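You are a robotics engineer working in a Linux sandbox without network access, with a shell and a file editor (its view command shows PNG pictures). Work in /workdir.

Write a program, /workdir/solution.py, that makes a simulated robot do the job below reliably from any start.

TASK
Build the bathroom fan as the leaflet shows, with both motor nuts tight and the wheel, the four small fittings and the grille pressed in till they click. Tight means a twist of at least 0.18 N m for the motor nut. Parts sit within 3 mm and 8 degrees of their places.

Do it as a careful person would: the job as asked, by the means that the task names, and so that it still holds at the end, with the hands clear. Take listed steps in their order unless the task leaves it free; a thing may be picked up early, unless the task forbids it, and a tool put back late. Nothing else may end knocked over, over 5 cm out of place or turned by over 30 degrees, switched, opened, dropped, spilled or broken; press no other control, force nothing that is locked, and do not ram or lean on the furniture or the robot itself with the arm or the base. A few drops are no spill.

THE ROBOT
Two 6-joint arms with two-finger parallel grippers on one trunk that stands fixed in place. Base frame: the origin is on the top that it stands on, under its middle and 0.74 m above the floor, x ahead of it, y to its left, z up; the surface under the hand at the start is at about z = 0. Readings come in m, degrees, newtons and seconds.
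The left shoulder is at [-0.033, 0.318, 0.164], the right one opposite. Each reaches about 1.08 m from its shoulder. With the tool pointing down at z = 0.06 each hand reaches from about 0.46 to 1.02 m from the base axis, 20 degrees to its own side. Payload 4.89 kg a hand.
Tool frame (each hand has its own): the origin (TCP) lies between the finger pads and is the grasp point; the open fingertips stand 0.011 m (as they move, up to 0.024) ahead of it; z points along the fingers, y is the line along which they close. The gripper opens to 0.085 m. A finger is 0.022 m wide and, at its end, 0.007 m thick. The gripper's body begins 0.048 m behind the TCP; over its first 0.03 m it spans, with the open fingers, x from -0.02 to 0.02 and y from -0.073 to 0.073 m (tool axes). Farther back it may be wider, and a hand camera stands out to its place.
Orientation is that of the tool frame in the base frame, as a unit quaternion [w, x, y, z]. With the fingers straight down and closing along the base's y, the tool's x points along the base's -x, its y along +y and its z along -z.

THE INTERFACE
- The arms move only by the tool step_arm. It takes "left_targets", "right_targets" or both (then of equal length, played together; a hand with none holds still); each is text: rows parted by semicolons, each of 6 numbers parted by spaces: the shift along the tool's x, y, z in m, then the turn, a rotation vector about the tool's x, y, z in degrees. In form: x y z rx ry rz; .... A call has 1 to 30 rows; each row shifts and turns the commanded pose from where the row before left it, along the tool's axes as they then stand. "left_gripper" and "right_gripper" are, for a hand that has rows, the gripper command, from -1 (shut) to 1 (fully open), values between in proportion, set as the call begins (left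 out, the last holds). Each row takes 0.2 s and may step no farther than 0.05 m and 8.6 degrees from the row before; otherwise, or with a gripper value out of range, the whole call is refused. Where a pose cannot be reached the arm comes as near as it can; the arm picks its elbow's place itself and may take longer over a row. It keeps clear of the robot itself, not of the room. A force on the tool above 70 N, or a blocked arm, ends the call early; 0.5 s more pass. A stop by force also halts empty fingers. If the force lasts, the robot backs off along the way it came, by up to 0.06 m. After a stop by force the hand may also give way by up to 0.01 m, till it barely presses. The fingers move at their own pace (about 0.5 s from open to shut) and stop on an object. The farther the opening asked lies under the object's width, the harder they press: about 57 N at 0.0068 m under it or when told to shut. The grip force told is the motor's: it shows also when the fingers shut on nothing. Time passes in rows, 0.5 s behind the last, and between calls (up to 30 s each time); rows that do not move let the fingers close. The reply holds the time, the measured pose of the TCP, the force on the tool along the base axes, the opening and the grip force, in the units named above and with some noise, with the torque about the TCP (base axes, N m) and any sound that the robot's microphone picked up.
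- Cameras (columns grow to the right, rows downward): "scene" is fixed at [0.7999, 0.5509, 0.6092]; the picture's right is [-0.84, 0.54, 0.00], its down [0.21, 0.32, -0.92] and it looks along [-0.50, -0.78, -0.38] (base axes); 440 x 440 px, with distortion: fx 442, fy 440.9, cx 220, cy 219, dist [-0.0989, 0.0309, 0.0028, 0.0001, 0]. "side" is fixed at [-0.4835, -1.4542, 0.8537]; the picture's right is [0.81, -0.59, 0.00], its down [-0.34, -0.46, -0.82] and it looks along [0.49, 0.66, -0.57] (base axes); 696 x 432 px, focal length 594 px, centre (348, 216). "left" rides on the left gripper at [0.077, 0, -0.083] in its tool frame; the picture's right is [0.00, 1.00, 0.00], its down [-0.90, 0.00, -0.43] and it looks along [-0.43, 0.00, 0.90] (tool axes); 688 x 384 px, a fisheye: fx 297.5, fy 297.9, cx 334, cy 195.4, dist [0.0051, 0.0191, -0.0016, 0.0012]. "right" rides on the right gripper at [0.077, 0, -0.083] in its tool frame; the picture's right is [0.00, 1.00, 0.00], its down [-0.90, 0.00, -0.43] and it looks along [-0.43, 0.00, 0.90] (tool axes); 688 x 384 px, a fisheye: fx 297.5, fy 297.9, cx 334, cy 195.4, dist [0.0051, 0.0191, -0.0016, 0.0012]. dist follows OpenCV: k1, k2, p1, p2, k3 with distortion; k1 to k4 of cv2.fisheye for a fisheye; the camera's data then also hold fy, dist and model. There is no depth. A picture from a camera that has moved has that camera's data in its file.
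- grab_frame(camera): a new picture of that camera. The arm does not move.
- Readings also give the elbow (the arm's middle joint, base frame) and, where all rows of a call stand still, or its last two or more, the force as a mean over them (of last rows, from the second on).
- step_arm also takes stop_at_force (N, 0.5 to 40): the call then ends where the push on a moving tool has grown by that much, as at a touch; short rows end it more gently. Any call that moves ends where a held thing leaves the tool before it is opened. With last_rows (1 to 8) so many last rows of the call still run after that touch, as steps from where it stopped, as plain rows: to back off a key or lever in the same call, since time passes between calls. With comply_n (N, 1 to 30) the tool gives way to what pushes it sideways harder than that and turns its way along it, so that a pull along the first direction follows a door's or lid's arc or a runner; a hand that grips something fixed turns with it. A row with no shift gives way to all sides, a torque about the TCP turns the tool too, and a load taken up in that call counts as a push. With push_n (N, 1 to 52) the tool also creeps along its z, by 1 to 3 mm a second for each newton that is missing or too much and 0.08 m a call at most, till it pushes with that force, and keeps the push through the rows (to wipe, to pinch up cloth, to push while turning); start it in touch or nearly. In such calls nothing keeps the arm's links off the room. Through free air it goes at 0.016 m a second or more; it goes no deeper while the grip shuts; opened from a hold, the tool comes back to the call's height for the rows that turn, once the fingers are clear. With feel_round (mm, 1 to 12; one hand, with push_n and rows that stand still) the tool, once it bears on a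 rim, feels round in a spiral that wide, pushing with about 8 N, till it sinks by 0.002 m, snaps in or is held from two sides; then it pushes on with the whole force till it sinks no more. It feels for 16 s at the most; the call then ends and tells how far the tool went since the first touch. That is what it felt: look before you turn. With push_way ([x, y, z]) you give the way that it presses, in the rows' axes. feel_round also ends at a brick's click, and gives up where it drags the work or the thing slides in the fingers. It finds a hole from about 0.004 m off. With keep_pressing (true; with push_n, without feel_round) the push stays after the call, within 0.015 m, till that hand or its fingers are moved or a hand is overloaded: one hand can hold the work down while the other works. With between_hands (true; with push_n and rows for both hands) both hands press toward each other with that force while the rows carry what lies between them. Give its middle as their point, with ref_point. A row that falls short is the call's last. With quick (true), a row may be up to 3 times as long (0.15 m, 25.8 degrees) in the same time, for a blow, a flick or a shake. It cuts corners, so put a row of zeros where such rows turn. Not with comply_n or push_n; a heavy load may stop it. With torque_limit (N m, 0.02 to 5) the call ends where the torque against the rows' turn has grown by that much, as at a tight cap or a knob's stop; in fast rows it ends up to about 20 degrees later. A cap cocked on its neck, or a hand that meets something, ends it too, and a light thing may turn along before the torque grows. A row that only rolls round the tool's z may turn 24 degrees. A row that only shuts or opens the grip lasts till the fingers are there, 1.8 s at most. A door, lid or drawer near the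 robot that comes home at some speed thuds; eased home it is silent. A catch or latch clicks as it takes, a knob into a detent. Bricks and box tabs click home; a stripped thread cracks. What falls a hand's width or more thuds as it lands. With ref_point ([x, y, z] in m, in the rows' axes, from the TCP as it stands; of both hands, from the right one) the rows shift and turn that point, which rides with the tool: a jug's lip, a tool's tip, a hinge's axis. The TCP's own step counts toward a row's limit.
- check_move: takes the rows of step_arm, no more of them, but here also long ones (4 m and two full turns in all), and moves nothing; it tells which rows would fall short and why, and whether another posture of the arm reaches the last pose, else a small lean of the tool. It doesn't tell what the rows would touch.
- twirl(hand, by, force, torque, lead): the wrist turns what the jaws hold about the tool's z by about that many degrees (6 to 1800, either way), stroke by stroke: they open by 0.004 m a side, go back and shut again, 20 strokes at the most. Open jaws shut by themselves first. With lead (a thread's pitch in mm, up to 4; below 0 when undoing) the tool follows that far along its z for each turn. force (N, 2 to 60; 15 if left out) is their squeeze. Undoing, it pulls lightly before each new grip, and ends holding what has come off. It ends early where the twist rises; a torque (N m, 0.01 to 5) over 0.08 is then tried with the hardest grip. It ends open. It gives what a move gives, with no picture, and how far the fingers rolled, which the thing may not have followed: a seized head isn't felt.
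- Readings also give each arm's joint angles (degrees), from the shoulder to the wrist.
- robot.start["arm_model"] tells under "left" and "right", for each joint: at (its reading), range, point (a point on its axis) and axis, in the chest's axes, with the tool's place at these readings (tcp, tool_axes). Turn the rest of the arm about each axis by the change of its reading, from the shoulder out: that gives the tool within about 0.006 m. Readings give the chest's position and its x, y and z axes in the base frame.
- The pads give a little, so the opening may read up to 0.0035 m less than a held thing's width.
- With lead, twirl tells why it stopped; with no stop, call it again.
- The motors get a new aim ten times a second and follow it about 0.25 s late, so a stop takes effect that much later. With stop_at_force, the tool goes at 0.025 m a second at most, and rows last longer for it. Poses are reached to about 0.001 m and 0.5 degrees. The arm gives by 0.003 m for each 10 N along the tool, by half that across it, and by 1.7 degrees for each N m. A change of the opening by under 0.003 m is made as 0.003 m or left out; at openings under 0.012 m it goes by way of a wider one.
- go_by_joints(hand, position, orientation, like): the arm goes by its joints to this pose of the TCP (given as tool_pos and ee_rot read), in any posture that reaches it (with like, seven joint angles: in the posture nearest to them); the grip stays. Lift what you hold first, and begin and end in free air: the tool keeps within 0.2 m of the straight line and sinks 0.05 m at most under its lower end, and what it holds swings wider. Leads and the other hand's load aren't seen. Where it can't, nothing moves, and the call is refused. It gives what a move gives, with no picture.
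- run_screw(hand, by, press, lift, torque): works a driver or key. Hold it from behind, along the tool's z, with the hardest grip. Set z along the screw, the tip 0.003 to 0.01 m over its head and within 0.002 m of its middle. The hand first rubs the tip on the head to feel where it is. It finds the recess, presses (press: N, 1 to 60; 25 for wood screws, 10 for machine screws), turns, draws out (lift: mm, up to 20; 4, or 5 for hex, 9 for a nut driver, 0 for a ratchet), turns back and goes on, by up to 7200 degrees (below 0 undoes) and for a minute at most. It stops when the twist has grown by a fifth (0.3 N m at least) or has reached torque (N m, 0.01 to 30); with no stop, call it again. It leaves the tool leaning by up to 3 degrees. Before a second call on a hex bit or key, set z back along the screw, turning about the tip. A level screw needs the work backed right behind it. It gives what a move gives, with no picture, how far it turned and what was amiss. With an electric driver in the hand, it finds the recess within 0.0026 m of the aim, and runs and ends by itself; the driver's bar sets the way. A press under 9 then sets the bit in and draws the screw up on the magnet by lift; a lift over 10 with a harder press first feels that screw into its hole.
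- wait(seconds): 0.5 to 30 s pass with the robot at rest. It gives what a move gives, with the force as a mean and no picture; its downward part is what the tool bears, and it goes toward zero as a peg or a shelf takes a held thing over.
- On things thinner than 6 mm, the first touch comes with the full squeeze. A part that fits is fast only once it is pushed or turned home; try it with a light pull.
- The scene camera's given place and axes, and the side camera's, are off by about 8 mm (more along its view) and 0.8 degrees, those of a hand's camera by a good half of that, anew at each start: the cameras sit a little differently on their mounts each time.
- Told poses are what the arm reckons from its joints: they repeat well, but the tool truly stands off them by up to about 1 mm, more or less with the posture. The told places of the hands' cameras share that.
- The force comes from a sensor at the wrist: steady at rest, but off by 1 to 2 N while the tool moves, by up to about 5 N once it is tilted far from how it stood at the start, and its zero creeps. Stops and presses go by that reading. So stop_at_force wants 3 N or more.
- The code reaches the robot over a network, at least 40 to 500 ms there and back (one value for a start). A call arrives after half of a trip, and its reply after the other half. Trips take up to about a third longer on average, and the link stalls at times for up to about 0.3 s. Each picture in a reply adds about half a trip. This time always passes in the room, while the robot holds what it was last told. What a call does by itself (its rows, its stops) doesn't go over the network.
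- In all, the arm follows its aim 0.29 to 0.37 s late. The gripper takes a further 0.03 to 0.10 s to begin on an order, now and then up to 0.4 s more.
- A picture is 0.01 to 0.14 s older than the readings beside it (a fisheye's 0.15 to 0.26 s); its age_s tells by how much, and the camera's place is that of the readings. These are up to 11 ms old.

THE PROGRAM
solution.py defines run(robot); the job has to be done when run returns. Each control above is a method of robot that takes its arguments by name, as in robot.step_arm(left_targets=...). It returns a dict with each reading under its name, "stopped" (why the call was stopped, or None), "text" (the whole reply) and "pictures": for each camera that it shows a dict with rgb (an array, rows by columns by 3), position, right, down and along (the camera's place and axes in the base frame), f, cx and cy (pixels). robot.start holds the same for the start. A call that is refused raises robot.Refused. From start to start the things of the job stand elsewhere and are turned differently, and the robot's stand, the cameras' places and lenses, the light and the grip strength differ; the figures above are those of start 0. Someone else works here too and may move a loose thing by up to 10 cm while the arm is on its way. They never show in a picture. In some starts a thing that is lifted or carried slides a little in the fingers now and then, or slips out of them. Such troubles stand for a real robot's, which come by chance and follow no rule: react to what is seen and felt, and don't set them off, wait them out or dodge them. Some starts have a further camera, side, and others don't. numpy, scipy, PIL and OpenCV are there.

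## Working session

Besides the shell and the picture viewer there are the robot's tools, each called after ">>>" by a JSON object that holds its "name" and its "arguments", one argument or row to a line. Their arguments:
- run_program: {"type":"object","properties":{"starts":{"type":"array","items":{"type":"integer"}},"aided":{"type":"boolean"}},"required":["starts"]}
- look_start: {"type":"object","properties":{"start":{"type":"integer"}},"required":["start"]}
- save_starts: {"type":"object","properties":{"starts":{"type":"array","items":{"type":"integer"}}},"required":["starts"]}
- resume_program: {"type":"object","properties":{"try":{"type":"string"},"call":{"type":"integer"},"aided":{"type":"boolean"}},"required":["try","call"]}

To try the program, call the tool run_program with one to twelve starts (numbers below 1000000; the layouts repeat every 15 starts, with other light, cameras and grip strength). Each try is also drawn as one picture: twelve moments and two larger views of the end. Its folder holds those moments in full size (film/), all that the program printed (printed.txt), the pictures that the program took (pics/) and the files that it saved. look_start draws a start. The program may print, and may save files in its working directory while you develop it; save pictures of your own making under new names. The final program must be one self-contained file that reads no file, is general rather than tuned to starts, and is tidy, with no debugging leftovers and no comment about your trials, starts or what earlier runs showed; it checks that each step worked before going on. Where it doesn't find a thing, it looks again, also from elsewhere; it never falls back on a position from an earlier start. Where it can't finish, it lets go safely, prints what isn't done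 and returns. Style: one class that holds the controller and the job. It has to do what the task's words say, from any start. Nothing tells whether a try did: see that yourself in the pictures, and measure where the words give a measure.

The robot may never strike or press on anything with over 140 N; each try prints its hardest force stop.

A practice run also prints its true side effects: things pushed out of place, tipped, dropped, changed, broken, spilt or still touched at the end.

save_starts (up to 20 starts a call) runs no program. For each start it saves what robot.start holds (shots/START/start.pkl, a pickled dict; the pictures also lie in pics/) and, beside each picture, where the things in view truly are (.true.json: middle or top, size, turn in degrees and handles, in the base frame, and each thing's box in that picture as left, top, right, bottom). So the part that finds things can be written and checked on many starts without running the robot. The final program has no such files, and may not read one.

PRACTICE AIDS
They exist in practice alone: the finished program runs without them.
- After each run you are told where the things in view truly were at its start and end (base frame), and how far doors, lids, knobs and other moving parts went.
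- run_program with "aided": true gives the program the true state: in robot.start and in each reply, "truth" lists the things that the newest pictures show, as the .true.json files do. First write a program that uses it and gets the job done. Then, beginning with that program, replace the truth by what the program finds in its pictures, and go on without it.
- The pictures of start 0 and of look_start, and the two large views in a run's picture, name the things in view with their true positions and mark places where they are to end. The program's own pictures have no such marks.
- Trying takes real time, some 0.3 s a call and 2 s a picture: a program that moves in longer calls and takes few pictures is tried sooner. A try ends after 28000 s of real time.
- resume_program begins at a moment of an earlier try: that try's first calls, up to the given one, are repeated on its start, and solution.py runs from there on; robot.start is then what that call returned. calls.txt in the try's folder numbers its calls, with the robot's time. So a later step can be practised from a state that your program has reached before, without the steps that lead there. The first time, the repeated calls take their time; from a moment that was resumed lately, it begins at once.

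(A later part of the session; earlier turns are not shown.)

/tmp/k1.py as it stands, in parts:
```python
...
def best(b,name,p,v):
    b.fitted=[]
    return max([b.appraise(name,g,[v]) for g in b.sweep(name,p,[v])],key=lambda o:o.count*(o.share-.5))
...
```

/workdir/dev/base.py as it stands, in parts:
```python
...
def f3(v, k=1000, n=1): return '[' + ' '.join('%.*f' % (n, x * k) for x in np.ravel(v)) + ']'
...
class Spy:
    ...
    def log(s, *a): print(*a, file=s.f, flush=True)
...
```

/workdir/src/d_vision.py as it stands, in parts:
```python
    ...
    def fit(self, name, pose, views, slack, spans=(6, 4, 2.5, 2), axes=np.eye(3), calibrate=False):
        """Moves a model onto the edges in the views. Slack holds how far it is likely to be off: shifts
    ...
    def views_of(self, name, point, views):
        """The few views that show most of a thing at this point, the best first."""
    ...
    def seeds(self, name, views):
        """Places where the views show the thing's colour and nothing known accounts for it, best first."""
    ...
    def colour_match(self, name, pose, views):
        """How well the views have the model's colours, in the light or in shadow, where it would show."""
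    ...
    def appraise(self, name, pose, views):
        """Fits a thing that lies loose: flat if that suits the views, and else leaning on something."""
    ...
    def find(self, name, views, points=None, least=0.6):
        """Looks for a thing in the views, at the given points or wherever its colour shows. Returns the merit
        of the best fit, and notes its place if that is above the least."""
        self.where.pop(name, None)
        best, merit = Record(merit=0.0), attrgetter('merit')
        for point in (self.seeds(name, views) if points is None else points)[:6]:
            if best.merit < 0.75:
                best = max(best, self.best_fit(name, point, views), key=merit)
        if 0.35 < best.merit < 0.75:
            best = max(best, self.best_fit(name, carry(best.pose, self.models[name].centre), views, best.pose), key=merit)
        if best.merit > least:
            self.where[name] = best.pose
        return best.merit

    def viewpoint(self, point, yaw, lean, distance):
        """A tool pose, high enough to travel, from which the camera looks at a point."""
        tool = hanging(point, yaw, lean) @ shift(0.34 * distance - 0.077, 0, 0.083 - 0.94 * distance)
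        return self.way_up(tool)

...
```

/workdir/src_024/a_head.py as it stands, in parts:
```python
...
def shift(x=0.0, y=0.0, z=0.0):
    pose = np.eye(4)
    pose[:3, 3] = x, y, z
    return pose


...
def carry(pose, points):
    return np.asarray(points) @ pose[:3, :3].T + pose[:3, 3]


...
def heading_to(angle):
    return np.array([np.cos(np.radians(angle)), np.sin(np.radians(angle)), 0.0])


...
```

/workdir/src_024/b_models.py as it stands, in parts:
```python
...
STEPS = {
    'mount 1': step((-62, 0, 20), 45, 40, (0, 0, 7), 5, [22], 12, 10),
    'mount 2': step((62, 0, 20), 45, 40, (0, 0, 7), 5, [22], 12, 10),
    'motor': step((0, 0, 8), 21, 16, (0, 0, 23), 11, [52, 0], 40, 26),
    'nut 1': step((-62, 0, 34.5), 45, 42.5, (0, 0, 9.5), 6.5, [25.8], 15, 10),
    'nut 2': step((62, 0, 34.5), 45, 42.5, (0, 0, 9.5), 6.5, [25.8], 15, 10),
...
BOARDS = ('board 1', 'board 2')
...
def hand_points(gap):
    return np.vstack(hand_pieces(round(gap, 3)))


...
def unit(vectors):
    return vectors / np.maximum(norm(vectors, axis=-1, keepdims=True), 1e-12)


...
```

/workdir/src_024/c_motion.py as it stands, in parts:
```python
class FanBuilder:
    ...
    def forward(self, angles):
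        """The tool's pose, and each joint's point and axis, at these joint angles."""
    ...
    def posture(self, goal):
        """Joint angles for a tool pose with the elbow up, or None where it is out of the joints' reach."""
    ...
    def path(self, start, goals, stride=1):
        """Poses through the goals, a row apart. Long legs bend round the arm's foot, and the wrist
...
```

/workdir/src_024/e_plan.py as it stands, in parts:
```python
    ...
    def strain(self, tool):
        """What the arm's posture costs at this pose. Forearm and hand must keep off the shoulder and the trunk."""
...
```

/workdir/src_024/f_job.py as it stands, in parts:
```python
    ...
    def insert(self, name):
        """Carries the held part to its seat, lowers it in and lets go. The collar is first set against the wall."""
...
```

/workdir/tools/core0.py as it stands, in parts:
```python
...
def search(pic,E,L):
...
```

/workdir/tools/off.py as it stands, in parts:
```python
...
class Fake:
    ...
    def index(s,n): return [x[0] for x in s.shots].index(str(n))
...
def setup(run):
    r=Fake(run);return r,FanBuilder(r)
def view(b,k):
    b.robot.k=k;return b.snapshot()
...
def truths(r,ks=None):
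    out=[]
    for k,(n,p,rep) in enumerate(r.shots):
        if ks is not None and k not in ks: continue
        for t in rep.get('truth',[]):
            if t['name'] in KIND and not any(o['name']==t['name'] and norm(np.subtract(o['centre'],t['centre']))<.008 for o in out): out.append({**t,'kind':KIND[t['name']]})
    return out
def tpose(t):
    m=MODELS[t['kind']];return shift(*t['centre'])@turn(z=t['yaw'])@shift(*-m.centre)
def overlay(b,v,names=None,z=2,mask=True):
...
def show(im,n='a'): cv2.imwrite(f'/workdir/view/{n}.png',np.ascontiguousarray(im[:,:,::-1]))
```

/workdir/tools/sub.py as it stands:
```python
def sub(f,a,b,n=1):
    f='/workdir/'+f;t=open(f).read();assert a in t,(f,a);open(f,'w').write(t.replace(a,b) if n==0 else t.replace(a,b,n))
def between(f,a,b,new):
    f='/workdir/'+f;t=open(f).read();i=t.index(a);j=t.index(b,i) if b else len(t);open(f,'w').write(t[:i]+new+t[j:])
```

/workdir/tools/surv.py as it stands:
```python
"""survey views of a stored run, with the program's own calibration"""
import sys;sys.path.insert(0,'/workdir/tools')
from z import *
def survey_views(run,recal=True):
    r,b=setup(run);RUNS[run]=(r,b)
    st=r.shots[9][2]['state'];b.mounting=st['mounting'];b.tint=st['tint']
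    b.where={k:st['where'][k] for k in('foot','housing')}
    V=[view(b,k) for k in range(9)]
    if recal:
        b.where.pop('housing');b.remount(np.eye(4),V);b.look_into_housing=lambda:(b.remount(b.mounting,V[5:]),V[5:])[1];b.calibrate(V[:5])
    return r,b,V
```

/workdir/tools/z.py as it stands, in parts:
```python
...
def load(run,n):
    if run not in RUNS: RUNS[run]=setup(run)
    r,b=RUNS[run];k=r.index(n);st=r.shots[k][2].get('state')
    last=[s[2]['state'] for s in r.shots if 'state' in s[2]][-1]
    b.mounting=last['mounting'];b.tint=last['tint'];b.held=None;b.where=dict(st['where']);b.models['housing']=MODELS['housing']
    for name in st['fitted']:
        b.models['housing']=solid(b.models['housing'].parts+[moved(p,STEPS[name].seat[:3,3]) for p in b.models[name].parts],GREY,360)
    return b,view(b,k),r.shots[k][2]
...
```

View /workdir/view/a.png

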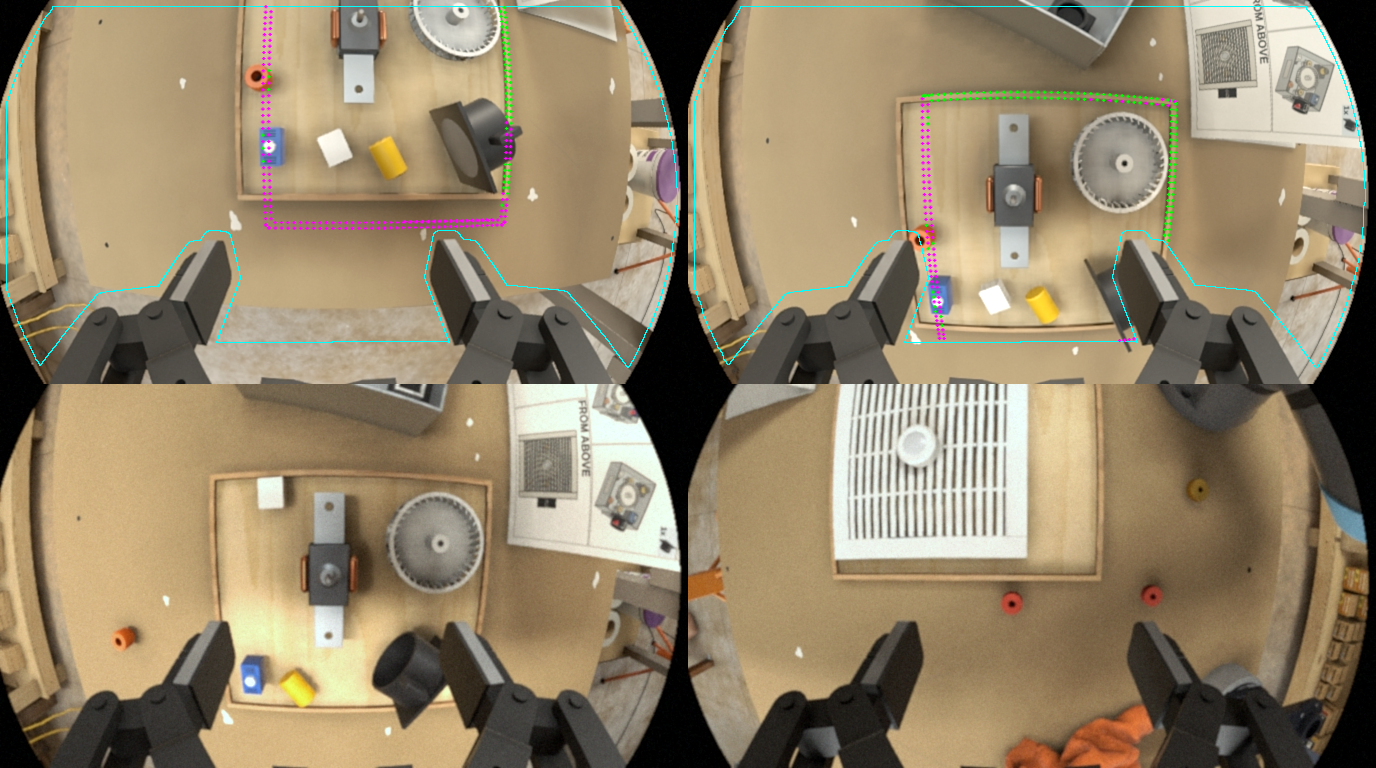

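```bash
cd /workdir && python3 - <<'E'
import sys;sys.path.insert(0,'tools')
from sub import *
sub('src/d_vision.py',"if 0.35 < best.merit < 0.75:","if 0.35 < best.merit < (0.75 if name in STEPS else 1):")
E
cat > /tmp/t1.py <<'E'
import sys;sys.path.insert(0,'/workdir/tools')
from surv import *
for run in sys.argv[1:]:
    r,b,V=survey_views(run);T=truths(r,range(9));print(run,b.tint)
    for n in BOARDS: b.find(n,V,b.seeds('grille',V)[:3]+b.seeds('motor',V))
    for t in T:
        k=t['kind']
        if k in('board','housing') or t.get('tilt',0)>5: continue
        n=k+' 1' if k in('nut','mount') else k
        p=tpose(t);near=b.views_of(n,np.array(t['centre']),V)
        f=b.appraise(n,p,near)
        print('  %-10s n%d cnt %d share %.2f col %.2f merit %.2f'%(k,len(near),f.count,f.share,b.colour_match(n,f.pose,near),f.merit),['%.2f/%.2f'%(b.fit(n,f.pose,[v],(0,)*6,(2,)).share,b.colour_match(n,f.pose,[v])) for v in near],f3(carry(f.pose,b.models[n].centre)-t['centre']))
E
export OMP_NUM_THREADS=1; (python3 /tmp/t1.py 024_start39 023_start19 > /tmp/c1.txt 2>&1 & python3 /tmp/t1.py 023_start9 024_start38 > /tmp/c2.txt 2>&1; wait); cat /tmp/c1.txt /tmp/c2.txt
```

```text
024_start39 [0.93920016 1.0085405  1.0225952 ]
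  mount      n2 cnt 96 share 0.72 col 0.72 merit 0.73 ['0.95/0.89', '0.39/0.52'] [0.8 -0.4 0.0]
  motor      n3 cnt 993 share 0.59 col 0.84 merit 0.63 ['0.85/0.87', '0.53/0.81', '0.39/0.83'] [0.2 0.2 -0.0]
  mount      n3 cnt 159 share 0.75 col 0.78 merit 0.77 ['0.68/0.79', '0.95/0.83', '0.61/0.71'] [1.7 2.5 0.0]
  collar     n2 cnt 703 share 0.70 col 0.69 merit 0.71 ['0.76/0.65', '0.63/0.75'] [0.4 -0.9 -0.5]
  nut        n3 cnt 187 share 0.55 col 0.49 merit 0.52 ['0.88/0.74', '0.70/0.73', '0.07/0.09'] [0.6 2.6 -0.4]
  nut        n3 cnt 206 share 0.80 col 0.51 merit 0.77 ['0.67/0.05', '0.81/0.76', '0.87/0.71'] [1.7 1.2 -0.5]
  wheel      n3 cnt 2324 share 0.66 col 0.85 merit 0.70 ['0.55/0.82', '0.77/0.89', '0.67/0.87'] [-0.6 -1.6 0.0]
  grille     n3 cnt 1356 share 0.55 col 0.91 merit 0.60 ['0.45/0.91', '0.46/0.91', '0.76/0.91'] [1.4 -0.6 -0.5]
  gland      n3 cnt 198 share 0.70 col 0.56 merit 0.69 ['0.65/0.44', '0.80/0.55', '0.63/0.64'] [-1.4 2.5 0.0]
  sensor     n3 cnt 607 share 0.57 col 0.57 merit 0.56 ['0.63/0.63', '0.59/0.53', '0.49/0.52'] [-0.2 0.4 -0.0]
023_start19 [1.1666123 1.1654195 1.131848 ]
  mount      n3 cnt 187 share 0.77 col 0.79 merit 0.80 ['0.97/0.88', '0.47/0.81', '0.89/0.69'] [-0.0 0.8 -0.0]
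  motor      n3 cnt 981 share 0.57 col 0.87 merit 0.61 ['0.61/0.89', '0.63/0.85', '0.46/0.84'] [-0.5 -0.4 -0.0]
  mount      n2 cnt 94 share 0.75 col 0.78 merit 0.78 ['0.95/0.86', '0.38/0.68'] [-0.0 0.5 -0.0]
  collar     n2 cnt 576 share 0.84 col 0.64 merit 0.83 ['0.85/0.56', '0.81/0.73'] [-0.6 -2.3 -0.5]
  nut        n3 cnt 185 share 0.57 col 0.56 merit 0.55 ['0.87/0.78', '0.63/0.77', '0.20/0.02'] [-1.3 2.9 -0.4]
  nut        n3 cnt 212 share 0.84 col 0.63 merit 0.84 ['0.73/0.35', '0.83/0.78', '0.95/0.75'] [0.3 0.7 -0.5]
  wheel      n3 cnt 2497 share 0.72 col 0.88 merit 0.77 ['0.43/0.86', '0.87/0.90', '0.85/0.90'] [-1.5 -1.9 0.0]
  grille     n3 cnt 1498 share 0.77 col 0.89 merit 0.82 ['0.43/0.91', '0.93/0.85', '0.96/0.90'] [1.8 -0.2 -0.5]
  gland      n3 cnt 208 share 0.81 col 0.56 merit 0.79 ['0.88/0.51', '0.92/0.50', '0.61/0.68'] [-0.0 2.3 -0.0]
  sensor     n3 cnt 588 share 0.78 col 0.66 merit 0.78 ['0.86/0.70', '0.79/0.61', '0.56/0.65'] [-1.6 0.3 -0.0]
023_start9 [0.938116  0.9397944 0.9771494]
  mount      n2 cnt 95 share 0.80 col 0.71 merit 0.81 ['0.97/0.87', '0.52/0.49'] [0.2 -1.8 0.0]
  motor      n3 cnt 1007 share 0.56 col 0.81 merit 0.60 ['0.58/0.87', '0.45/0.66', '0.67/0.85'] [0.8 -1.8 -0.0]
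  mount      n3 cnt 158 share 0.64 col 0.71 merit 0.65 ['0.53/0.73', '0.85/0.74', '0.54/0.64'] [1.7 1.9 0.0]
  collar     n2 cnt 703 share 0.55 col 0.71 merit 0.56 ['0.80/0.69', '0.22/0.73'] [0.6 -3.2 -0.5]
  nut        n3 cnt 189 share 0.57 col 0.61 merit 0.56 ['0.93/0.77', '0.45/0.60', '0.36/0.52'] [-1.6 3.0 -0.4]
  nut        n3 cnt 203 share 0.79 col 0.59 merit 0.78 ['0.50/0.29', '0.84/0.75', '0.95/0.73'] [2.5 0.3 -0.5]
  wheel      n3 cnt 2456 share 0.71 col 0.80 merit 0.74 ['0.87/0.72', '0.62/0.87', '0.68/0.87'] [-0.1 -3.4 0.0]
  grille     n3 cnt 1441 share 0.63 col 0.88 merit 0.68 ['0.98/0.91', '0.48/0.86', '0.50/0.86'] [-2.3 -2.7 -0.5]
  gland      n3 cnt 200 share 0.65 col 0.53 merit 0.63 ['0.97/0.49', '0.48/0.62', '0.52/0.51'] [-0.9 3.3 0.0]
  sensor     n3 cnt 616 share 0.76 col 0.58 merit 0.74 ['0.96/0.69', '0.52/0.53', '0.69/0.43'] [-0.2 -0.7 -0.0]
024_start38 [0.9252344 0.930619  0.9323339]
  mount      n3 cnt 166 share 0.96 col 0.80 merit 0.99 ['0.95/0.83', '0.96/0.79', '1.00/0.79'] [-0.5 0.8 -0.0]
  motor      n3 cnt 1032 share 0.83 col 0.89 merit 0.88 ['0.87/0.91', '0.69/0.88', '0.91/0.88'] [-0.9 -0.6 -0.0]
  mount      n3 cnt 162 share 1.00 col 0.80 merit 1.03 ['1.00/0.82', '1.00/0.78', '1.00/0.78'] [-0.7 0.3 0.0]
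  collar     n3 cnt 792 share 0.90 col 0.70 merit 0.91 ['0.83/0.64', '0.97/0.73', '0.94/0.73'] [-1.0 -1.7 -0.5]
  nut        n3 cnt 196 share 0.84 col 0.59 merit 0.83 ['0.96/0.39', '0.88/0.76', '0.67/0.73'] [-0.9 -0.5 -0.4]
  capacitor  n2 cnt 206 share 0.93 col 0.54 merit 0.91 ['0.99/0.52', '0.87/0.56'] [-0.7 -1.0 -0.5]
  nut        n3 cnt 197 share 0.90 col 0.61 merit 0.89 ['0.91/0.26', '0.93/0.80', '0.89/0.76'] [-0.5 0.4 -0.5]
  wheel      n3 cnt 2475 share 0.86 col 0.85 merit 0.90 ['0.86/0.79', '0.87/0.91', '0.85/0.91'] [-0.7 -1.3 0.0]
  grille     n3 cnt 1408 share 0.97 col 0.90 merit 1.02 ['0.95/0.91', '0.97/0.91', '0.98/0.86'] [-0.0 -0.9 -0.5]
  gland      n3 cnt 210 share 0.95 col 0.58 merit 0.93 ['0.93/0.53', '1.00/0.47', '0.94/0.72'] [-1.2 -0.7 0.0]
```

```bash
cd /workdir && for s in 39 31; do echo "--- $s"; grep -n -B9 "TROUBLE" runs/024_start$s/log.txt | cut -c1-260; done
```

```text
--- 39
78-60 pic right 
79-   >> mount 1 0.9889 [292.0 -141.1 6.0] tilt 0 yaw -180.0 | err [0.0 -1.1 0.0] tilt 0 yaw 68.0
80-61 check every row is in reach
81-62 check every row is in reach
82-63 t138 R x1 {'right_gripper': -0.2} [292.2 -140.3 75.9] yaw 75.0 z[0.00 -0.00 -1.00] F [-0.7 0.1 0.9] Tz 0.00 g 34.0/0
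83-64 t141 R x2 {'stop_at_force': 6} [291.9 -141.0 24.8] yaw 75.0 z[0.00 -0.00 -1.00] F [-0.2 -0.1 1.4] Tz -0.01 g 34.0/0
84-65 t142 R x1 {'right_gripper': -0.569} [291.9 -141.0 24.8] yaw 75.0 z[0.00 -0.00 -1.00] F [-0.4 -0.1 1.3] Tz -0.01 g 18.0/0
85-66 pic right 
86-67 t144 R x1 {'right_gripper': -0.2} [291.9 -141.0 24.7] yaw 75.0 z[0.00 -0.00 -1.00] F [-0.5 -0.2 1.2] Tz 0.00 g 34.0/0
87:   >> mount 1 TROUBLE it does not sit in the fingers as it should 0 
--- 31
148-107 check every row is in reach
149-108 t183 R x1 {'right_gripper': 0.506} [330.8 -857.8 87.2] yaw -87.9 z[-0.00 -0.00 -1.00] F [-0.4 0.0 0.4] Tz 0.00 g 64.4/0
150-109 t184 R x1  [329.6 -857.3 88.2] yaw -87.7 z[0.01 -0.00 -1.00] F [0.1 -0.5 0.7] Tz 0.00 g 64.4/0
151-110 t186 R x2 {'stop_at_force': 6} [329.8 -857.5 38.1] yaw -87.7 z[0.01 -0.00 -1.00] F [-0.5 -0.5 0.1] Tz 0.01 g 64.4/0
152-111 t188 R x1 {'right_gripper': 0.035} [329.9 -857.2 38.4] yaw -87.7 z[0.01 -0.00 -1.00] F [-0.3 -0.2 0.4] Tz 0.01 g 52.0/48
153-112 pic right 
154-   >> load 0.8096 [330.2 -857.6 37.8] tilt 0 yaw 92.2 slid [-0.4 0.3 -0.2] | err [0.2 1.4 -0.2] tilt 0 yaw -88.0
155-113 t190 R x1 {'stop_at_force': 12} [329.6 -856.8 46.1] yaw -87.7 z[0.01 -0.00 -1.00] F [-0.3 -0.6 -4.5] Tz -0.04 g 52.0/49
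156-114 t191 R x3  [329.8 -857.2 155.2] yaw -87.7 z[0.00 0.00 -1.00] F [-0.2 -0.2 -0.2] Tz -0.02 g 44.5/0 stopped in row 3 (right hand): the held thing left the tool; the commanded pose is now the measured one
157:   >> motor TROUBLE it has left the fingers 0 
--
231-173 t270 R x2 {'stop_at_force': 6} [281.3 -95.9 27.2] yaw 15.1 z[-0.00 0.01 -1.00] F [-0.1 0.0 -0.1] Tz 0.02 g 38.4/0
232-174 t271 R x1 {'right_gripper': -0.581} [281.2 -96.0 27.3] yaw 14.9 z[-0.00 0.01 -1.00] F [0.1 -0.5 0.5] Tz 0.02 g 25.2/39
233-175 pic right 
234-   >> load 0.4203 [280.9 -96.2 7.6] tilt 0 yaw 179.9 slid [0.3 -0.2 0.1] | err [0.9 -0.2 -0.4] tilt 0 yaw -90.0
235-   >> load 0.5155 [281.2 -95.9 6.7] tilt 3 yaw 179.9 slid [-0.0 -0.1 1.1] | err [1.2 0.1 -1.3] tilt 0 yaw -90.0
236-176 t273 R x1 {'stop_at_force': 12} [281.0 -96.4 34.6] yaw 14.9 z[-0.00 0.01 -1.00] F [-0.2 -0.2 -1.3] Tz -0.01 g 25.2/38
237-177 t274 R x3  [280.5 -96.6 148.8] yaw 14.9 z[0.00 0.00 -1.00] F [0.0 -0.1 -1.1] Tz 0.00 g 25.2/39
238-178 check every row is in reach
239-179 t276 R x15  [388.9 -272.9 148.8] yaw -23.5 z[0.00 0.01 -1.00] F [-0.3 -0.2 -0.1] Tz 0.02 g 16.4/0 stopped in row 7 (right hand): the held thing left the tool; the commanded pose is now the measured one
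240:   >> nut 1 TROUBLE it has left the fingers 0 
--
263-198 pic right 
264-   >> nut 1 0.6479 [385.8 -254.8 27.5] tilt 180 yaw -60.0 | err [0.8 1.2 -0.5] tilt 180 yaw 143.0
265-199 check every row is in reach
266-200 check every row is in reach
267-201 t310 R x1 {'right_gripper': -0.111} [389.9 -240.0 95.5] yaw 75.0 z[-0.20 -0.74 -0.64] F [-0.4 -0.7 0.6] Tz 0.05 g 38.0/0
268-202 t312 R x2 {'stop_at_force': 6} [390.3 -240.2 45.4] yaw 75.0 z[-0.20 -0.74 -0.64] F [-0.7 -0.4 0.6] Tz 0.07 g 38.0/0
269-203 t314 R x1 {'right_gripper': -0.581} [390.4 -240.1 45.6] yaw 75.0 z[-0.20 -0.74 -0.64] F [-0.3 -0.8 0.4] Tz 0.04 g 25.2/37
270-204 pic right 
271-205 t315 R x1 {'right_gripper': -0.111} [390.4 -240.1 45.5] yaw 74.9 z[-0.20 -0.74 -0.64] F [-0.1 -0.6 0.4] Tz 0.01 g 38.0/0
272:   >> nut 1 TROUBLE it does not sit in the fingers as it should 0 
--
420-331 check every row is in reach
421-332 t542 R x1 {'right_gripper': -0.111} [216.2 -282.2 77.1] yaw 0.5 z[-0.42 -0.01 -0.91] F [-0.6 -0.1 0.7] Tz 0.01 g 38.4/0
422-333 t544 R x2 {'stop_at_force': 6} [195.2 -282.2 31.8] yaw 0.5 z[-0.42 -0.01 -0.91] F [-0.4 0.7 0.4] Tz 0.05 g 38.4/0
423-334 t546 R x1 {'right_gripper': -0.581} [195.2 -282.3 31.7] yaw 0.5 z[-0.42 -0.01 -0.91] F [-0.6 0.7 0.6] Tz 0.05 g 25.2/38
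424-335 pic right 
425-   >> load 0.62 [187.5 -282.3 8.0] tilt 0 yaw -179.6 slid [0.3 0.1 -0.0] | err [1.5 -0.3 -0.0] tilt 0 yaw -165.0
426-   >> load 0.6203 [187.3 -282.3 8.3] tilt 2 yaw -179.6 slid [0.7 0.2 -0.2] | err [1.3 -0.3 0.3] tilt 0 yaw -165.0
427-336 t547 R x1 {'stop_at_force': 12} [198.3 -282.1 38.9] yaw 0.5 z[-0.42 -0.01 -0.91] F [-2.3 -0.8 -0.1] Tz -0.03 g 25.2/38
428-337 t548 R x3  [252.1 -281.5 153.7] yaw 0.4 z[-0.42 -0.00 -0.91] F [-0.8 0.3 0.3] Tz -0.01 g 17.9/0 stopped in row 3 (right hand): the held thing left the tool; the commanded pose is now the measured one
429:   >> nut 2 TROUBLE it has left the fingers 0 
430-338 t549 R x1 {'stop_at_force': 15} [252.1 -281.5 153.5] yaw 0.4 z[-0.42 -0.00 -0.91] F [-0.7 0.3 0.5] Tz -0.01 g 17.9/0
431-339 check every row is in reach
432-340 t554 R x17 {'right_gripper': 1.0} [293.7 -289.3 147.2] yaw -264.2 z[-0.02 0.18 -0.98] F [-0.3 0.2 0.0] Tz 0.01 g 84.8/0 stopped in row 17 (right hand): the arm was blocked (arm near the robot's body); the commanded pose is now the measured one
433:   >> nut 2 TROUBLE the hand did not get through 0 
--
442-   >> nut 2 seated -0.3633 [363.6 -668.7 44.7] tilt 0 yaw -82.1 | err [17.6 -122.7 2.7] tilt 0 yaw -140.0
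443-348 check every row is in reach
444-349 check every row is in reach
445-350 t568 R x8 {'right_gripper': -0.111} [244.0 -279.0 83.3] yaw -15.2 z[-0.16 0.04 -0.99] F [-0.2 0.0 0.6] Tz 0.01 g 37.6/0
446-351 pic right 
447-   >> nut 2 0.7147 [241.5 -278.8 13.5] tilt 0 yaw -180.0 | err [0.5 0.2 -0.5] tilt 0 yaw -166.0
448-352 check every row is in reach
449-353 t570 R x2  [244.0 -278.8 147.8] yaw -15.2 z[-0.16 0.04 -0.99] F [-0.4 -0.1 0.4] Tz -0.01 g 37.6/0
450-354 t574 R x16 {'right_gripper': 1.0} [269.0 -262.1 148.1] yaw 54.8 z[0.11 0.14 -0.98] F [-0.3 -0.6 0.0] Tz 0.02 g 85.2/0 stopped in row 16 (right hand): the arm was blocked (arm near the robot's body); the commanded pose is now the measured one
451:   >> nut 2 TROUBLE the hand did not get through 0 
--
799-627 t992 R x1  [364.3 -1006.5 90.9] yaw -187.7 z[-0.57 0.08 -0.82] F [-0.4 0.4 1.3] Tz 0.01 g 36.8/0
800-628 t994 R x2 {'stop_at_force': 6} [363.7 -1006.3 40.1] yaw -187.5 z[-0.57 0.08 -0.82] F [-0.7 0.5 0.9] Tz 0.01 g 36.8/0
801-629 t996 R x1 {'right_gripper': -0.6} [363.7 -1006.3 40.3] yaw -187.5 z[-0.57 0.08 -0.82] F [-0.6 0.7 1.0] Tz 0.02 g 24.4/39
802-630 pic right 
803-   >> load 0.9561 [350.5 -1003.6 17.8] tilt 90 yaw 82.3 slid [0.1 -0.8 1.3] | err [1.5 1.4 -0.2] tilt 90 yaw 82.0
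804-631 t997 R x1 {'stop_at_force': 12} [363.7 -1006.1 48.3] yaw -187.6 z[-0.57 0.08 -0.82] F [-0.3 0.6 0.8] Tz -0.02 g 24.4/39
805-632 t998 R x3  [364.4 -1006.6 157.5] yaw -187.6 z[-0.57 0.08 -0.82] F [-0.5 0.5 1.0] Tz 0.01 g 24.4/38
806-633 check every row is in reach
807-634 t1001 R x17  [342.6 -989.0 169.5] yaw -160.9 z[0.01 0.01 -1.00] F [0.4 -0.2 0.0] Tz -0.02 g 17.2/0 heard: thud stopped in row 7 (right hand): the held thing left the tool; the commanded pose is now the measured one
808:   >> capacitor TROUBLE it has left the fingers 0 
```

```bash
cd /workdir && sed -n 88,100p runs/024_start39/log.txt | cut -c1-200; for s in 40 37 41; do echo "--- $s"; grep -n -B7 "TROUBLE" runs/024_start$s/log.txt | grep -v "check every" | cut -c1-250; done; grep -h "was blocked" runs/02[2-4]*/log.txt | cut -c1-200
```

```text
68 t149 R x3 {'stop_at_force': 15} [292.4 -140.7 144.8] yaw 75.0 z[0.00 -0.00 -1.00] F [-0.6 0.5 0.5] Tz -0.02 g 34.0/0
69 check every row is in reach
70 t150 R x2 {'right_gripper': 1.0} [287.3 -169.8 146.3] yaw 80.2 z[0.03 0.17 -0.99] F [-1.0 0.1 0.9] Tz -0.03 g 85.2/0
71 pic right 
72 check every row is in reach
73 t154 R x12 {'right_gripper': 1.0} [263.2 -141.2 146.0] yaw 0.1 z[0.18 -0.00 -0.98] F [0.2 -0.9 0.2] Tz 0.04 g 85.2/0
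74 pic right 
   >> mount 1 sought 0.9819 [299.0 -81.1 6.0] tilt 0 yaw -180.0 | err [0.0 -0.1 0.0] tilt 0 yaw 65.0
   >> mount 1 seated -0.3633 [332.5 -654.2 32.7] tilt 0 yaw 75.2 | err [193.5 -506.2 26.7] tilt 0 yaw 96.0
75 check every row is in reach
76 check every row is in reach
77 t157 R x5 {'right_gripper': -0.2} [299.5 -80.4 75.3] yaw 15.1 z[0.00 0.00 -1.00] F [-0.6 0.1 1.3] Tz 0.02 g 34.0/0
78 pic right 
--- 40
272-209 t359 R x1  [254.9 -356.4 81.2] yaw 15.1 z[-0.33 -0.09 -0.94] F [-0.2 0.3 -0.3] Tz 0.01 g 38.4/0
273-210 t362 R x2 {'stop_at_force': 6} [238.6 -360.5 34.2] yaw 15.1 z[-0.33 -0.09 -0.94] F [0.0 0.7 -0.2] Tz 0.03 g 38.4/0
274-211 t363 R x1 {'right_gripper': -0.581} [238.6 -360.4 34.3] yaw 15.1 z[-0.33 -0.09 -0.94] F [-0.9 0.9 -0.1] Tz 0.04 g 25.2/42
275-212 pic right 
276-   >> load 0.7289 [232.4 -362.1 13.6] tilt 0 yaw 180.0 slid [0.5 -0.0 -0.0] | err [1.4 -0.1 -0.4] tilt 0 yaw -148.0
277-213 t365 R x1 {'stop_at_force': 12} [241.5 -360.4 41.2] yaw 15.1 z[-0.33 -0.09 -0.94] F [-0.5 0.7 -1.5] Tz 0.04 g 25.2/42
278-214 t366 R x3  [279.2 -349.4 150.3] yaw 15.1 z[-0.32 -0.09 -0.94] F [-0.3 0.4 -0.8] Tz 0.01 g 17.5/0 stopped in row 3 (right hand): the held thing left the tool; the commanded pose is now the measured one
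279:   >> nut 2 TROUBLE it has left the fingers 0 
280-215 t367 R x1 {'stop_at_force': 15} [279.2 -349.3 150.3] yaw 15.1 z[-0.32 -0.09 -0.94] F [-0.7 0.3 -0.8] Tz 0.01 g 17.5/0
282-217 t370 R x11 {'right_gripper': 1.0} [337.4 -364.9 146.6] yaw 77.5 z[0.04 0.17 -0.98] F [-0.3 0.2 -0.5] Tz 0.00 g 85.2/0 stopped in row 11 (right hand): the arm was blocked (arm near the robot's body); the commanded pose is now the measured one
283:   >> nut 2 TROUBLE the hand did not get through 0 
--
684-536 t809 R x1 {'stop_at_force': 12} [382.9 -299.9 52.2] yaw 0.2 z[0.00 -0.01 -1.00] F [0.1 -0.2 -2.0] Tz -0.02 g 40.0/42
685-537 t810 R x3  [383.4 -299.7 163.1] yaw 0.2 z[0.00 -0.01 -1.00] F [-0.1 -0.1 -2.0] Tz 0.01 g 40.0/42
687-539 t814 R x15  [309.7 -598.5 162.4] yaw -112.0 z[-0.00 0.00 -1.00] F [0.9 0.1 -1.6] Tz -0.01 g 39.6/41
688-540 pic right 
689-   >> load 0.3035 [310.9 -597.6 139.8] tilt 1 yaw -21.5 slid [1.5 0.5 0.3] | err [1.9 0.4 7.8] tilt 0 yaw 152.0
690-   >> load 0.2992 [311.1 -597.6 139.7] tilt 1 yaw -21.5 slid [1.6 0.6 0.4] | err [2.1 0.4 7.7] tilt 0 yaw 152.0
691:   >> grille TROUBLE it sits askew in the fingers 0 
--- 37
634-499 t840 R x24  [375.0 -726.1 219.4] yaw -267.2 z[0.00 -0.01 -1.00] F [0.4 0.4 -0.6] Tz 0.00 g 7.9/47
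635-500 pic right 
636-   >> load 0.6147 [375.7 -721.4 163.3] tilt 0 yaw -87.3 slid [2.0 -0.6 3.1] | err [0.7 -0.4 -2.7] tilt 0 yaw -87.0
637-   >> load 0.606 [375.7 -721.5 164.6] tilt 1 yaw -87.3 slid [2.1 -0.6 1.8] | err [0.7 -0.5 -1.4] tilt 0 yaw -87.0
638-   >> housing 0 [368.9 -596.1 41.0] tilt 0 yaw -87.4 | err [-0.1 -1.1 0.0] tilt 0 yaw -87.0
639-   >> housing 0.2426 [376.7 -598.3 41.0] tilt 0 yaw -86.5 | err [7.7 -3.3 0.0] tilt 0 yaw -87.0
640:   >> collar TROUBLE the housing has moved 0 
--
656-515 t865 R x30  [375.9 -692.8 222.8] yaw 25.7 z[-0.02 -0.02 -1.00] F [-0.1 1.3 -0.5] Tz -0.02 g 7.9/46
657-516 t868 R x9  [375.6 -725.1 222.4] yaw -267.1 z[0.00 -0.02 -1.00] F [0.2 1.4 -0.5] Tz 0.00 g 7.9/47
658-517 pic right 
659-   >> load 0.6329 [376.0 -720.8 165.8] tilt 0 yaw -87.0 slid [1.6 -0.3 0.7] | err [1.0 -0.8 -3.2] tilt 1 yaw -87.0
660-   >> load 0.6219 [376.0 -720.9 166.7] tilt 1 yaw -86.9 slid [1.7 -0.3 -0.2] | err [1.0 -0.9 -2.3] tilt 1 yaw -87.0
661-   >> housing 0 [370.1 -596.0 41.0] tilt 0 yaw -87.2 | err [1.1 -1.0 0.0] tilt 0 yaw -87.0
662-   >> housing 0 [370.1 -596.0 41.0] tilt 0 yaw -87.2 | err [1.1 -1.0 0.0] tilt 0 yaw -87.0
663:   >> collar TROUBLE the housing has moved 0 
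--- 41
472-373 t747 R x1  [279.5 -861.7 41.8] yaw -60.1 z[0.00 0.00 -1.00] F [1.2 0.9 0.0] Tz 0.00 g 35.6/0
473-374 t748 R x1 {'right_gripper': -0.624} [279.5 -861.6 41.9] yaw -60.1 z[0.00 0.00 -1.00] F [0.8 1.4 0.2] Tz 0.00 g 23.9/51
474-375 pic right 
475-   >> load 0.6722 [280.3 -862.3 20.4] tilt 0 yaw 29.9 slid [-1.0 0.2 0.4] | err [0.3 -0.3 -0.6] tilt 0 yaw 30.0
476-   >> load 0.845 [279.4 -860.4 22.9] tilt 4 yaw 29.9 slid [1.1 0.4 -2.1] | err [-0.6 1.6 1.9] tilt 0 yaw 30.0
477-376 t751 R x1 {'stop_at_force': 12} [279.8 -861.7 49.3] yaw -60.1 z[0.00 0.00 -1.00] F [0.7 0.9 -0.2] Tz -0.02 g 23.9/50
478-377 t753 R x3  [278.7 -861.4 156.0] yaw -60.1 z[0.00 0.00 -1.00] F [-0.1 0.5 -0.6] Tz -0.03 g 23.9/51
479:   >> receptacle TROUBLE this grip does not suit its seat 0 
698 t790 R x11 {'right_gripper': 1.0} [-47.0 -152.8 148.6] yaw -214.3 z[-0.14 0.10 -0.99] F [0.8 -0.4 0.4] Tz -0.01 g 85.1/0 stopped in row 11 (right hand): the arm was blocked (arm near the robot's b
340 t554 R x17 {'right_gripper': 1.0} [293.7 -289.3 147.2] yaw -264.2 z[-0.02 0.18 -0.98] F [-0.3 0.2 0.0] Tz 0.01 g 84.8/0 stopped in row 17 (right hand): the arm was blocked (arm near the robot's bo
354 t574 R x16 {'right_gripper': 1.0} [269.0 -262.1 148.1] yaw 54.8 z[0.11 0.14 -0.98] F [-0.3 -0.6 0.0] Tz 0.02 g 85.2/0 stopped in row 16 (right hand): the arm was blocked (arm near the robot's body
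217 t370 R x11 {'right_gripper': 1.0} [337.4 -364.9 146.6] yaw 77.5 z[0.04 0.17 -0.98] F [-0.3 0.2 -0.5] Tz 0.00 g 85.2/0 stopped in row 11 (right hand): the arm was blocked (arm near the robot's body
```

```bash
cd /workdir && cat tools/z.py | head -30; cat > /tmp/t2.py <<'E'
import sys;sys.path.insert(0,'/workdir/tools')
from off import *
r,b=setup('024_start31')
import re
for run,n in (('024_start31',340),('024_start31',354),('024_start40',217)):
    L=[l for l in open(f'/workdir/runs/{run}/log.txt') if l.startswith(f'{n} t')][0]
    m=re.search(r'\[(\S+) (\S+) (\S+)\] yaw (\S+) z\[(\S+) (\S+) (\S+)\]',L);v=list(map(float,m.groups()))
    z=unit(np.array(v[4:]));y=heading_to(v[3]+90);x=unit(np.cross(y,z));y=np.cross(z,x)
    T=shift(*np.array(v[:3])/1000);T[:3,:3]=np.c_[x,y,z]
    a=b.posture(T);J=b.forward(a)[1]
    print(np.round(a),'strain',b.strain(T),f3(J[3]-J[0]),f3(J[4]-J[0]),f3(J[1]-J[0]),f3(J[2]-J[0]))
    for g in (0.03,0.085):
        sh,hand=J[1]-J[0],carry(T,hand_points(g))-J[0]
        hand-=np.outer(np.clip(hand@sh/(sh@sh),0,1),sh);print(g,norm(hand,axis=1).min()-0.08, norm(np.maximum(J[3] - J[0], (-1, -1, 0))) - 0.153, norm(J[3:, :2], axis=1).min())
r,b=setup('024_start37')
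ims=[]
for n in (500,517):
    k=r.index(n);st=r.shots[k][2]['state'];b.eye=st['eye'];b.mounting=st['mounting'];b.tint=st['tint'];b.where=st['where'];b.held=Record(**st['held'])
    v=view(b,k);ims.append(overlay(b,v,['housing'],1))
show(np.hstack(ims))
E
python3 /tmp/t2.py; sed -n 663,700p runs/024_start37/log.txt | grep -v "check every" | cut -c1-170
```

```text
"""close-ups: python3 tools/z.py KIND half size cols RUN:shot ... (or RUN for the nearest ones)"""
import sys;sys.path.insert(0,'/workdir/tools')
from t_zoom import *
RUNS={}
def load(run,n):
    if run not in RUNS: RUNS[run]=setup(run)
    r,b=RUNS[run];k=r.index(n);st=r.shots[k][2].get('state')
    last=[s[2]['state'] for s in r.shots if 'state' in s[2]][-1]
    b.mounting=last['mounting'];b.tint=last['tint'];b.held=None;b.where=dict(st['where']);b.models['housing']=MODELS['housing']
    for name in st['fitted']:
        b.models['housing']=solid(b.models['housing'].parts+[moved(p,STEPS[name].seat[:3,3]) for p in b.models[name].parts],GREY,360)
    return b,view(b,k),r.shots[k][2]
def near(run,kind,dmax=.2):
    if run not in RUNS: RUNS[run]=setup(run)
    r,b=RUNS[run];out=[]
    for n,p,rep in r.shots:
        for t in rep.get('truth',[]):
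            d=norm(np.subtract(t['centre'],p['position']))
            if KIND.get(t['name'])==kind and d<dmax: out.append((n,d,t))
    return out
def label(im,s): cv2.putText(im,s,(3,12),0,.42,(0,0,0),3);cv2.putText(im,s,(3,12),0,.42,(255,255,255),1);return im
def sheet(ims,cols):
    ims=ims+[ims[0]*0]*(-len(ims)%cols);return np.vstack([np.hstack(ims[i:i+cols]) for i in range(0,len(ims),cols)])
if __name__=='__main__':
    kind,half,size,cols=sys.argv[1],float(sys.argv[2])/1000,int(sys.argv[3]),int(sys.argv[4]);ims=[]
    for a in sys.argv[5:]:
        run,_,ns=a.partition(':')
        c=near(run,kind,.5 if ns else .17)
        if ns: c=[min([x for x in c if x[0]==n],key=lambda x:x[1]) for n in ns.split(",") if any(x[0]==n for x in c)]
        else: print(run,[(n,round(float(d),2)) for n,d,t in c]);continue
[ -12.  -38.  144.  103.   80. -108.] strain 2.3777410487672355 [114.0 -16.8 226.9] [140.2 107.5 226.9] [28.3 135.1 0.0] [-254.7 60.6 334.9]
0.03 0.06808901821567022 0.10147984431920773 0.3710378314235739
0.085 0.05274614605782381 0.10147984431920773 0.3710378314235739
[ -3. -46. 148. 108.  82. -58.] strain 0.6767163980169658 [75.6 2.7 211.8] [82.9 129.5 211.8] [7.9 137.8 0.0] [-307.2 24.6 292.8]
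0.03 0.044314731389893364 0.07193679757999469 0.3237152233377158
0.085 0.044314731389893364 0.07193679757999469 0.3237152233377158
[ -27.  -34.  143.  106.   80. -105.] strain 2.240437483524206 [120.5 -53.7 225.1] [178.4 59.3 225.1] [62.8 122.9 0.0] [-209.9 115.2 351.3]
0.03 0.08609051884096709 0.10789157790982876 0.4322982121115727
0.085 0.07196218244823645 0.10789157790982876 0.4322982121115727
   >> collar TROUBLE the housing has moved 0 
518 t869 R x1 {'stop_at_force': 15} [375.7 -725.2 222.1] yaw -266.6 z[0.00 -0.02 -1.00] F [0.1 1.4 -0.6] Tz -0.02 g 7.9/47
520 t875 R x23  [372.5 -875.5 131.1] yaw -59.6 z[-0.01 0.01 -1.00] F [0.1 1.1 0.0] Tz 0.02 g 7.9/47
521 t877 R x1 {'stop_at_force': 3.5} [373.1 -875.5 104.3] yaw -59.5 z[-0.01 0.01 -1.00] F [-0.1 1.1 1.5] Tz 0.00 g 7.9/47 stopped in row 1 (right hand): TOUCH
522 t879 R x1 {'right_gripper': -0.624} [373.1 -875.5 104.2] yaw -59.5 z[-0.01 0.01 -1.00] F [0.2 1.1 0.4] Tz 0.00 g 15.8/0
523 t880 R x1  [373.0 -875.7 146.0] yaw -59.5 z[-0.01 0.01 -1.00] F [0.5 1.1 -0.6] Tz -0.01 g 15.8/0
526 t882 R x1 {'right_gripper': -0.529} [372.5 -872.8 153.2] yaw -60.0 z[0.00 -0.00 -1.00] F [-0.3 0.8 -0.6] Tz -0.01 g 20.1/0
527 pic right 
   >> collar 0.8024 [375.9 -879.8 50.5] tilt 0 yaw 120.4 | err [1.9 -0.8 -0.5] tilt 0 yaw 120.0
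530 t885 R x1 {'right_gripper': -0.529} [372.5 -872.8 153.2] yaw -59.5 z[0.00 -0.00 -1.00] F [0.1 0.7 -0.5] Tz -0.02 g 20.1/0
531 t887 R x2 {'stop_at_force': 6} [372.4 -873.1 103.8] yaw -59.5 z[0.00 -0.00 -1.00] F [-0.3 0.8 0.2] Tz -0.01 g 20.1/0
532 t889 R x1 {'right_gripper': -1.0} [372.4 -873.0 104.0] yaw -59.5 z[0.00 -0.00 -1.00] F [-0.2 1.1 0.5] Tz 0.01 g 7.9/47
533 pic right 
   >> load 0.7836 [376.6 -879.1 50.7] tilt 0 yaw 120.4 slid [0.3 0.6 0.4] | err [1.6 -0.1 -0.3] tilt 0 yaw 120.0
534 t890 R x1 {'stop_at_force': 12} [372.3 -872.8 111.1] yaw -59.5 z[0.00 -0.00 -1.00] F [0.0 1.1 -1.6] Tz -0.02 g 7.9/47
535 t892 R x3  [372.3 -872.5 220.3] yaw -59.5 z[0.00 -0.00 -1.00] F [-0.1 0.4 -1.4] Tz -0.02 g 7.9/47
537 t897 R x21  [375.9 -725.6 218.8] yaw -267.1 z[0.00 -0.00 -1.00] F [-0.1 0.7 -0.9] Tz -0.02 g 7.9/47
538 pic right 
   >> load 0.5956 [376.1 -719.9 163.2] tilt 0 yaw -87.3 slid [1.3 -0.1 2.6] | err [0.1 -0.9 -2.8] tilt 0 yaw -87.0
   >> load 0.6275 [376.0 -720.2 165.3] tilt 2 yaw -87.4 slid [1.7 -0.0 0.5] | err [0.0 -1.2 -0.7] tilt 0 yaw -87.0
   >> housing 0.5285 [370.6 -596.9 41.0] tilt 0 yaw -86.7 | err [1.6 -1.9 0.0] tilt 0 yaw -87.0
539 t901 R x2 {'stop_at_force': 7} [377.2 -726.3 167.2] yaw -266.7 z[-0.00 -0.01 -1.00] F [0.3 0.6 -0.1] Tz -0.01 g 7.9/46
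540 pic right 
   >> load 0.6151 [377.1 -721.0 111.0] tilt 0 yaw -87.0 slid [1.2 -0.0 0.6] | err [1.1 -1.0 -3.0] tilt 1 yaw -87.0
   >> load 0.5994 [377.1 -720.9 111.7] tilt 1 yaw -87.0 slid [1.2 0.0 -0.1] | err [1.1 -0.9 -2.3] tilt 1 yaw -87.0
   >> housing 0.694 [370.0 -596.3 41.0] tilt 0 yaw -87.3 | err [1.0 -1.3 0.0] tilt 0 yaw -87.0
541 t902 R x1  [376.3 -725.7 166.2] yaw -266.7 z[-0.00 -0.01 -1.00] F [0.0 0.2 -0.1] Tz -0.01 g 7.9/46
542 t904 R x1 {'stop_at_force': 3} [375.7 -717.8 165.7] yaw -266.6 z[0.00 -0.01 -1.00] F [0.1 0.5 -0.6] Tz -0.01 g 7.9/47
543 t904 R x1  [375.6 -717.9 165.6] yaw -266.8 z[-0.00 -0.01 -1.00] F [0.0 0.4 -0.7] Tz -0.01 g 7.9/47
544 t908 R x2 {'stop_at_force': 5} [375.7 -718.3 101.3] yaw -266.9 z[0.00 -0.01 -1.00] F [0.2 2.7 1.0] Tz -0.10 g 7.9/47 stopped in row 2 (right hand): TOUCH
   >> left -0.002096 
545 t910 R x1 {'right_gripper': -0.624} [375.7 -718.4 101.3] yaw -266.9 z[0.00 -0.01 -1.00] F [0.1 1.1 0.3] Tz -0.01 g 15.8/0
```

View /workdir/view/a.png

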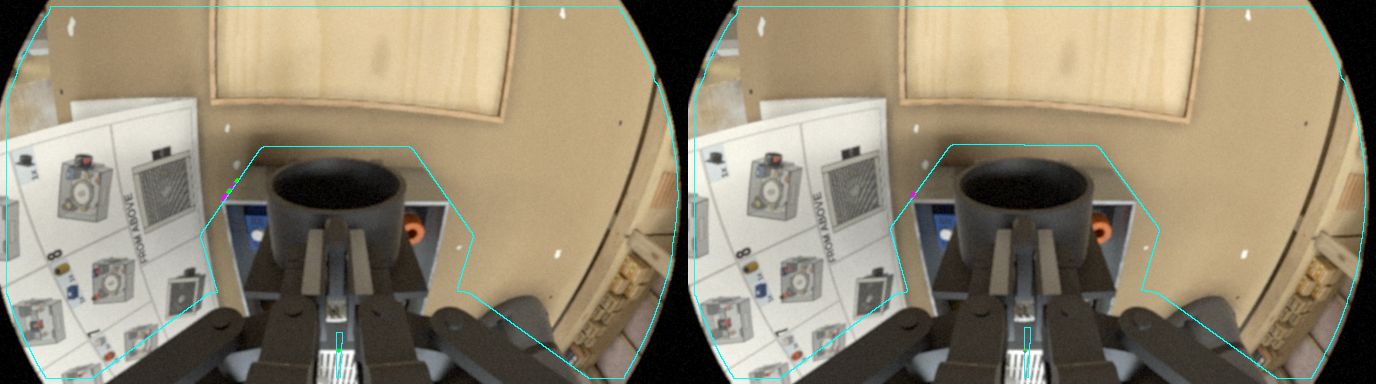

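```bash
cd /workdir && cat > /tmp/t2.py <<'E'
import sys;sys.path.insert(0,'/workdir/tools')
from off import *
r,b=setup('024_start31')
for p,yaw in (((.252,-.2815,0),95.8),((.2415,-.2788,0),54.8),((.2792,-.3493,0),77.5)):
    T=b.viewpoint(np.array(p),yaw,-10,0.24)
    a=b.posture(T);J=b.forward(a)[1]
    print(f3(T[:3,3]),np.round(a),'strain',b.strain(T),f3(J[3]-J[0]),f3(J[4]-J[0]),f3(J[1]-J[0]),f3(J[2]-J[0]))
    for g in (0.03,0.085):
        sh,hand=J[1]-J[0],carry(T,hand_points(g))-J[0]
        hand-=np.outer(np.clip(hand@sh/(sh@sh),0,1),sh);print(g,norm(hand,axis=1).min()-0.08, norm(np.maximum(J[3] - J[0], (-1, -1, 0))) - 0.153, norm(J[3:, :2], axis=1).min())
E
python3 /tmp/t2.py
```

```text
[255.0 -310.6 147.3] [ -21.  -50.  146.   92.   81. -117.] strain 4.130490491126498 [60.6 -15.6 229.5] [106.0 103.0 229.5] [49.2 129.0 0.0] [-303.5 123.3 271.0]
0.03 0.014870788635116455 0.08485092720174067 0.35776948440468237
0.085 -0.003612214516093129 0.08485092720174067 0.35776948440468237
[224.6 -302.7 147.3] [-25. -68. 149.  83.  80. -79.] strain inf [-3.7 9.4 218.4] [49.6 124.7 218.4] [57.8 125.4 0.0] [-355.3 171.7 158.2]
0.03 -0.02595371017672541 0.06558582972794738 0.31491718473211566
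0.085 -0.0380421787553727 0.06558582972794738 0.31491718473211566
[272.9 -377.9 147.3] [ -41.  -52.  147.   89.   81. -119.] strain 6.750017517559534 [45.1 -29.8 229.9] [128.3 66.2 229.9] [90.3 104.4 0.0] [-250.4 225.9 258.8]
0.03 0.0062228985063112335 0.08319193947236284 0.4007703221353565
0.085 -0.012433191414838937 0.08319193947236284 0.4007703221353565
```

```bash
cd /workdir && grep -n "strain(\|wireframe(\|shunned" src/*.py | cut -c1-170; grep -n "0.35 < best.merit\|table\[:, 1\] > 10\|def fit_with_camera" src/*.py
```

```text
src/b_models.py:323:def wireframe(model, origin, spacing):
src/b_models.py:360:    points, tangents = wireframe(model, carry(inv(pose), origin), spacing)
src/c_motion.py:18:        self.shunned = []
src/c_motion.py:134:            self.shunned.append(goals[-1])
src/d_vision.py:177:        outline = wireframe(model, model.centre, 0.003)[0]
src/d_vision.py:239:            if self.strain(tool) < np.inf and self.in_reach(tool):
src/e_plan.py:25:    def strain(self, tool):
src/e_plan.py:40:        repeats = sum(distance < 0.06 and angle < 25 for distance, angle in (apart(tool, other) for other in self.shunned))
src/e_plan.py:129:        return cost + (cost < np.inf and self.strain(tool))
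src/f_job.py:43:        self.shunned.append(hold.tool)
src/f_job.py:53:                self.shunned.pop()
src/f_job.py:75:            self.shunned.append(tool)
src/f_job.py:241:        self.shunned, self.heard = [], ''
src/d_vision.py:19:            table = table[(table[:, 0] > 1.3 * table[:, 2]) & (table[:, 1] > 10)]
src/d_vision.py:223:        if 0.35 < best.merit < (0.75 if name in STEPS else 1):
src/d_vision.py:252:    def fit_with_camera(self, guesses, views, spans):
```

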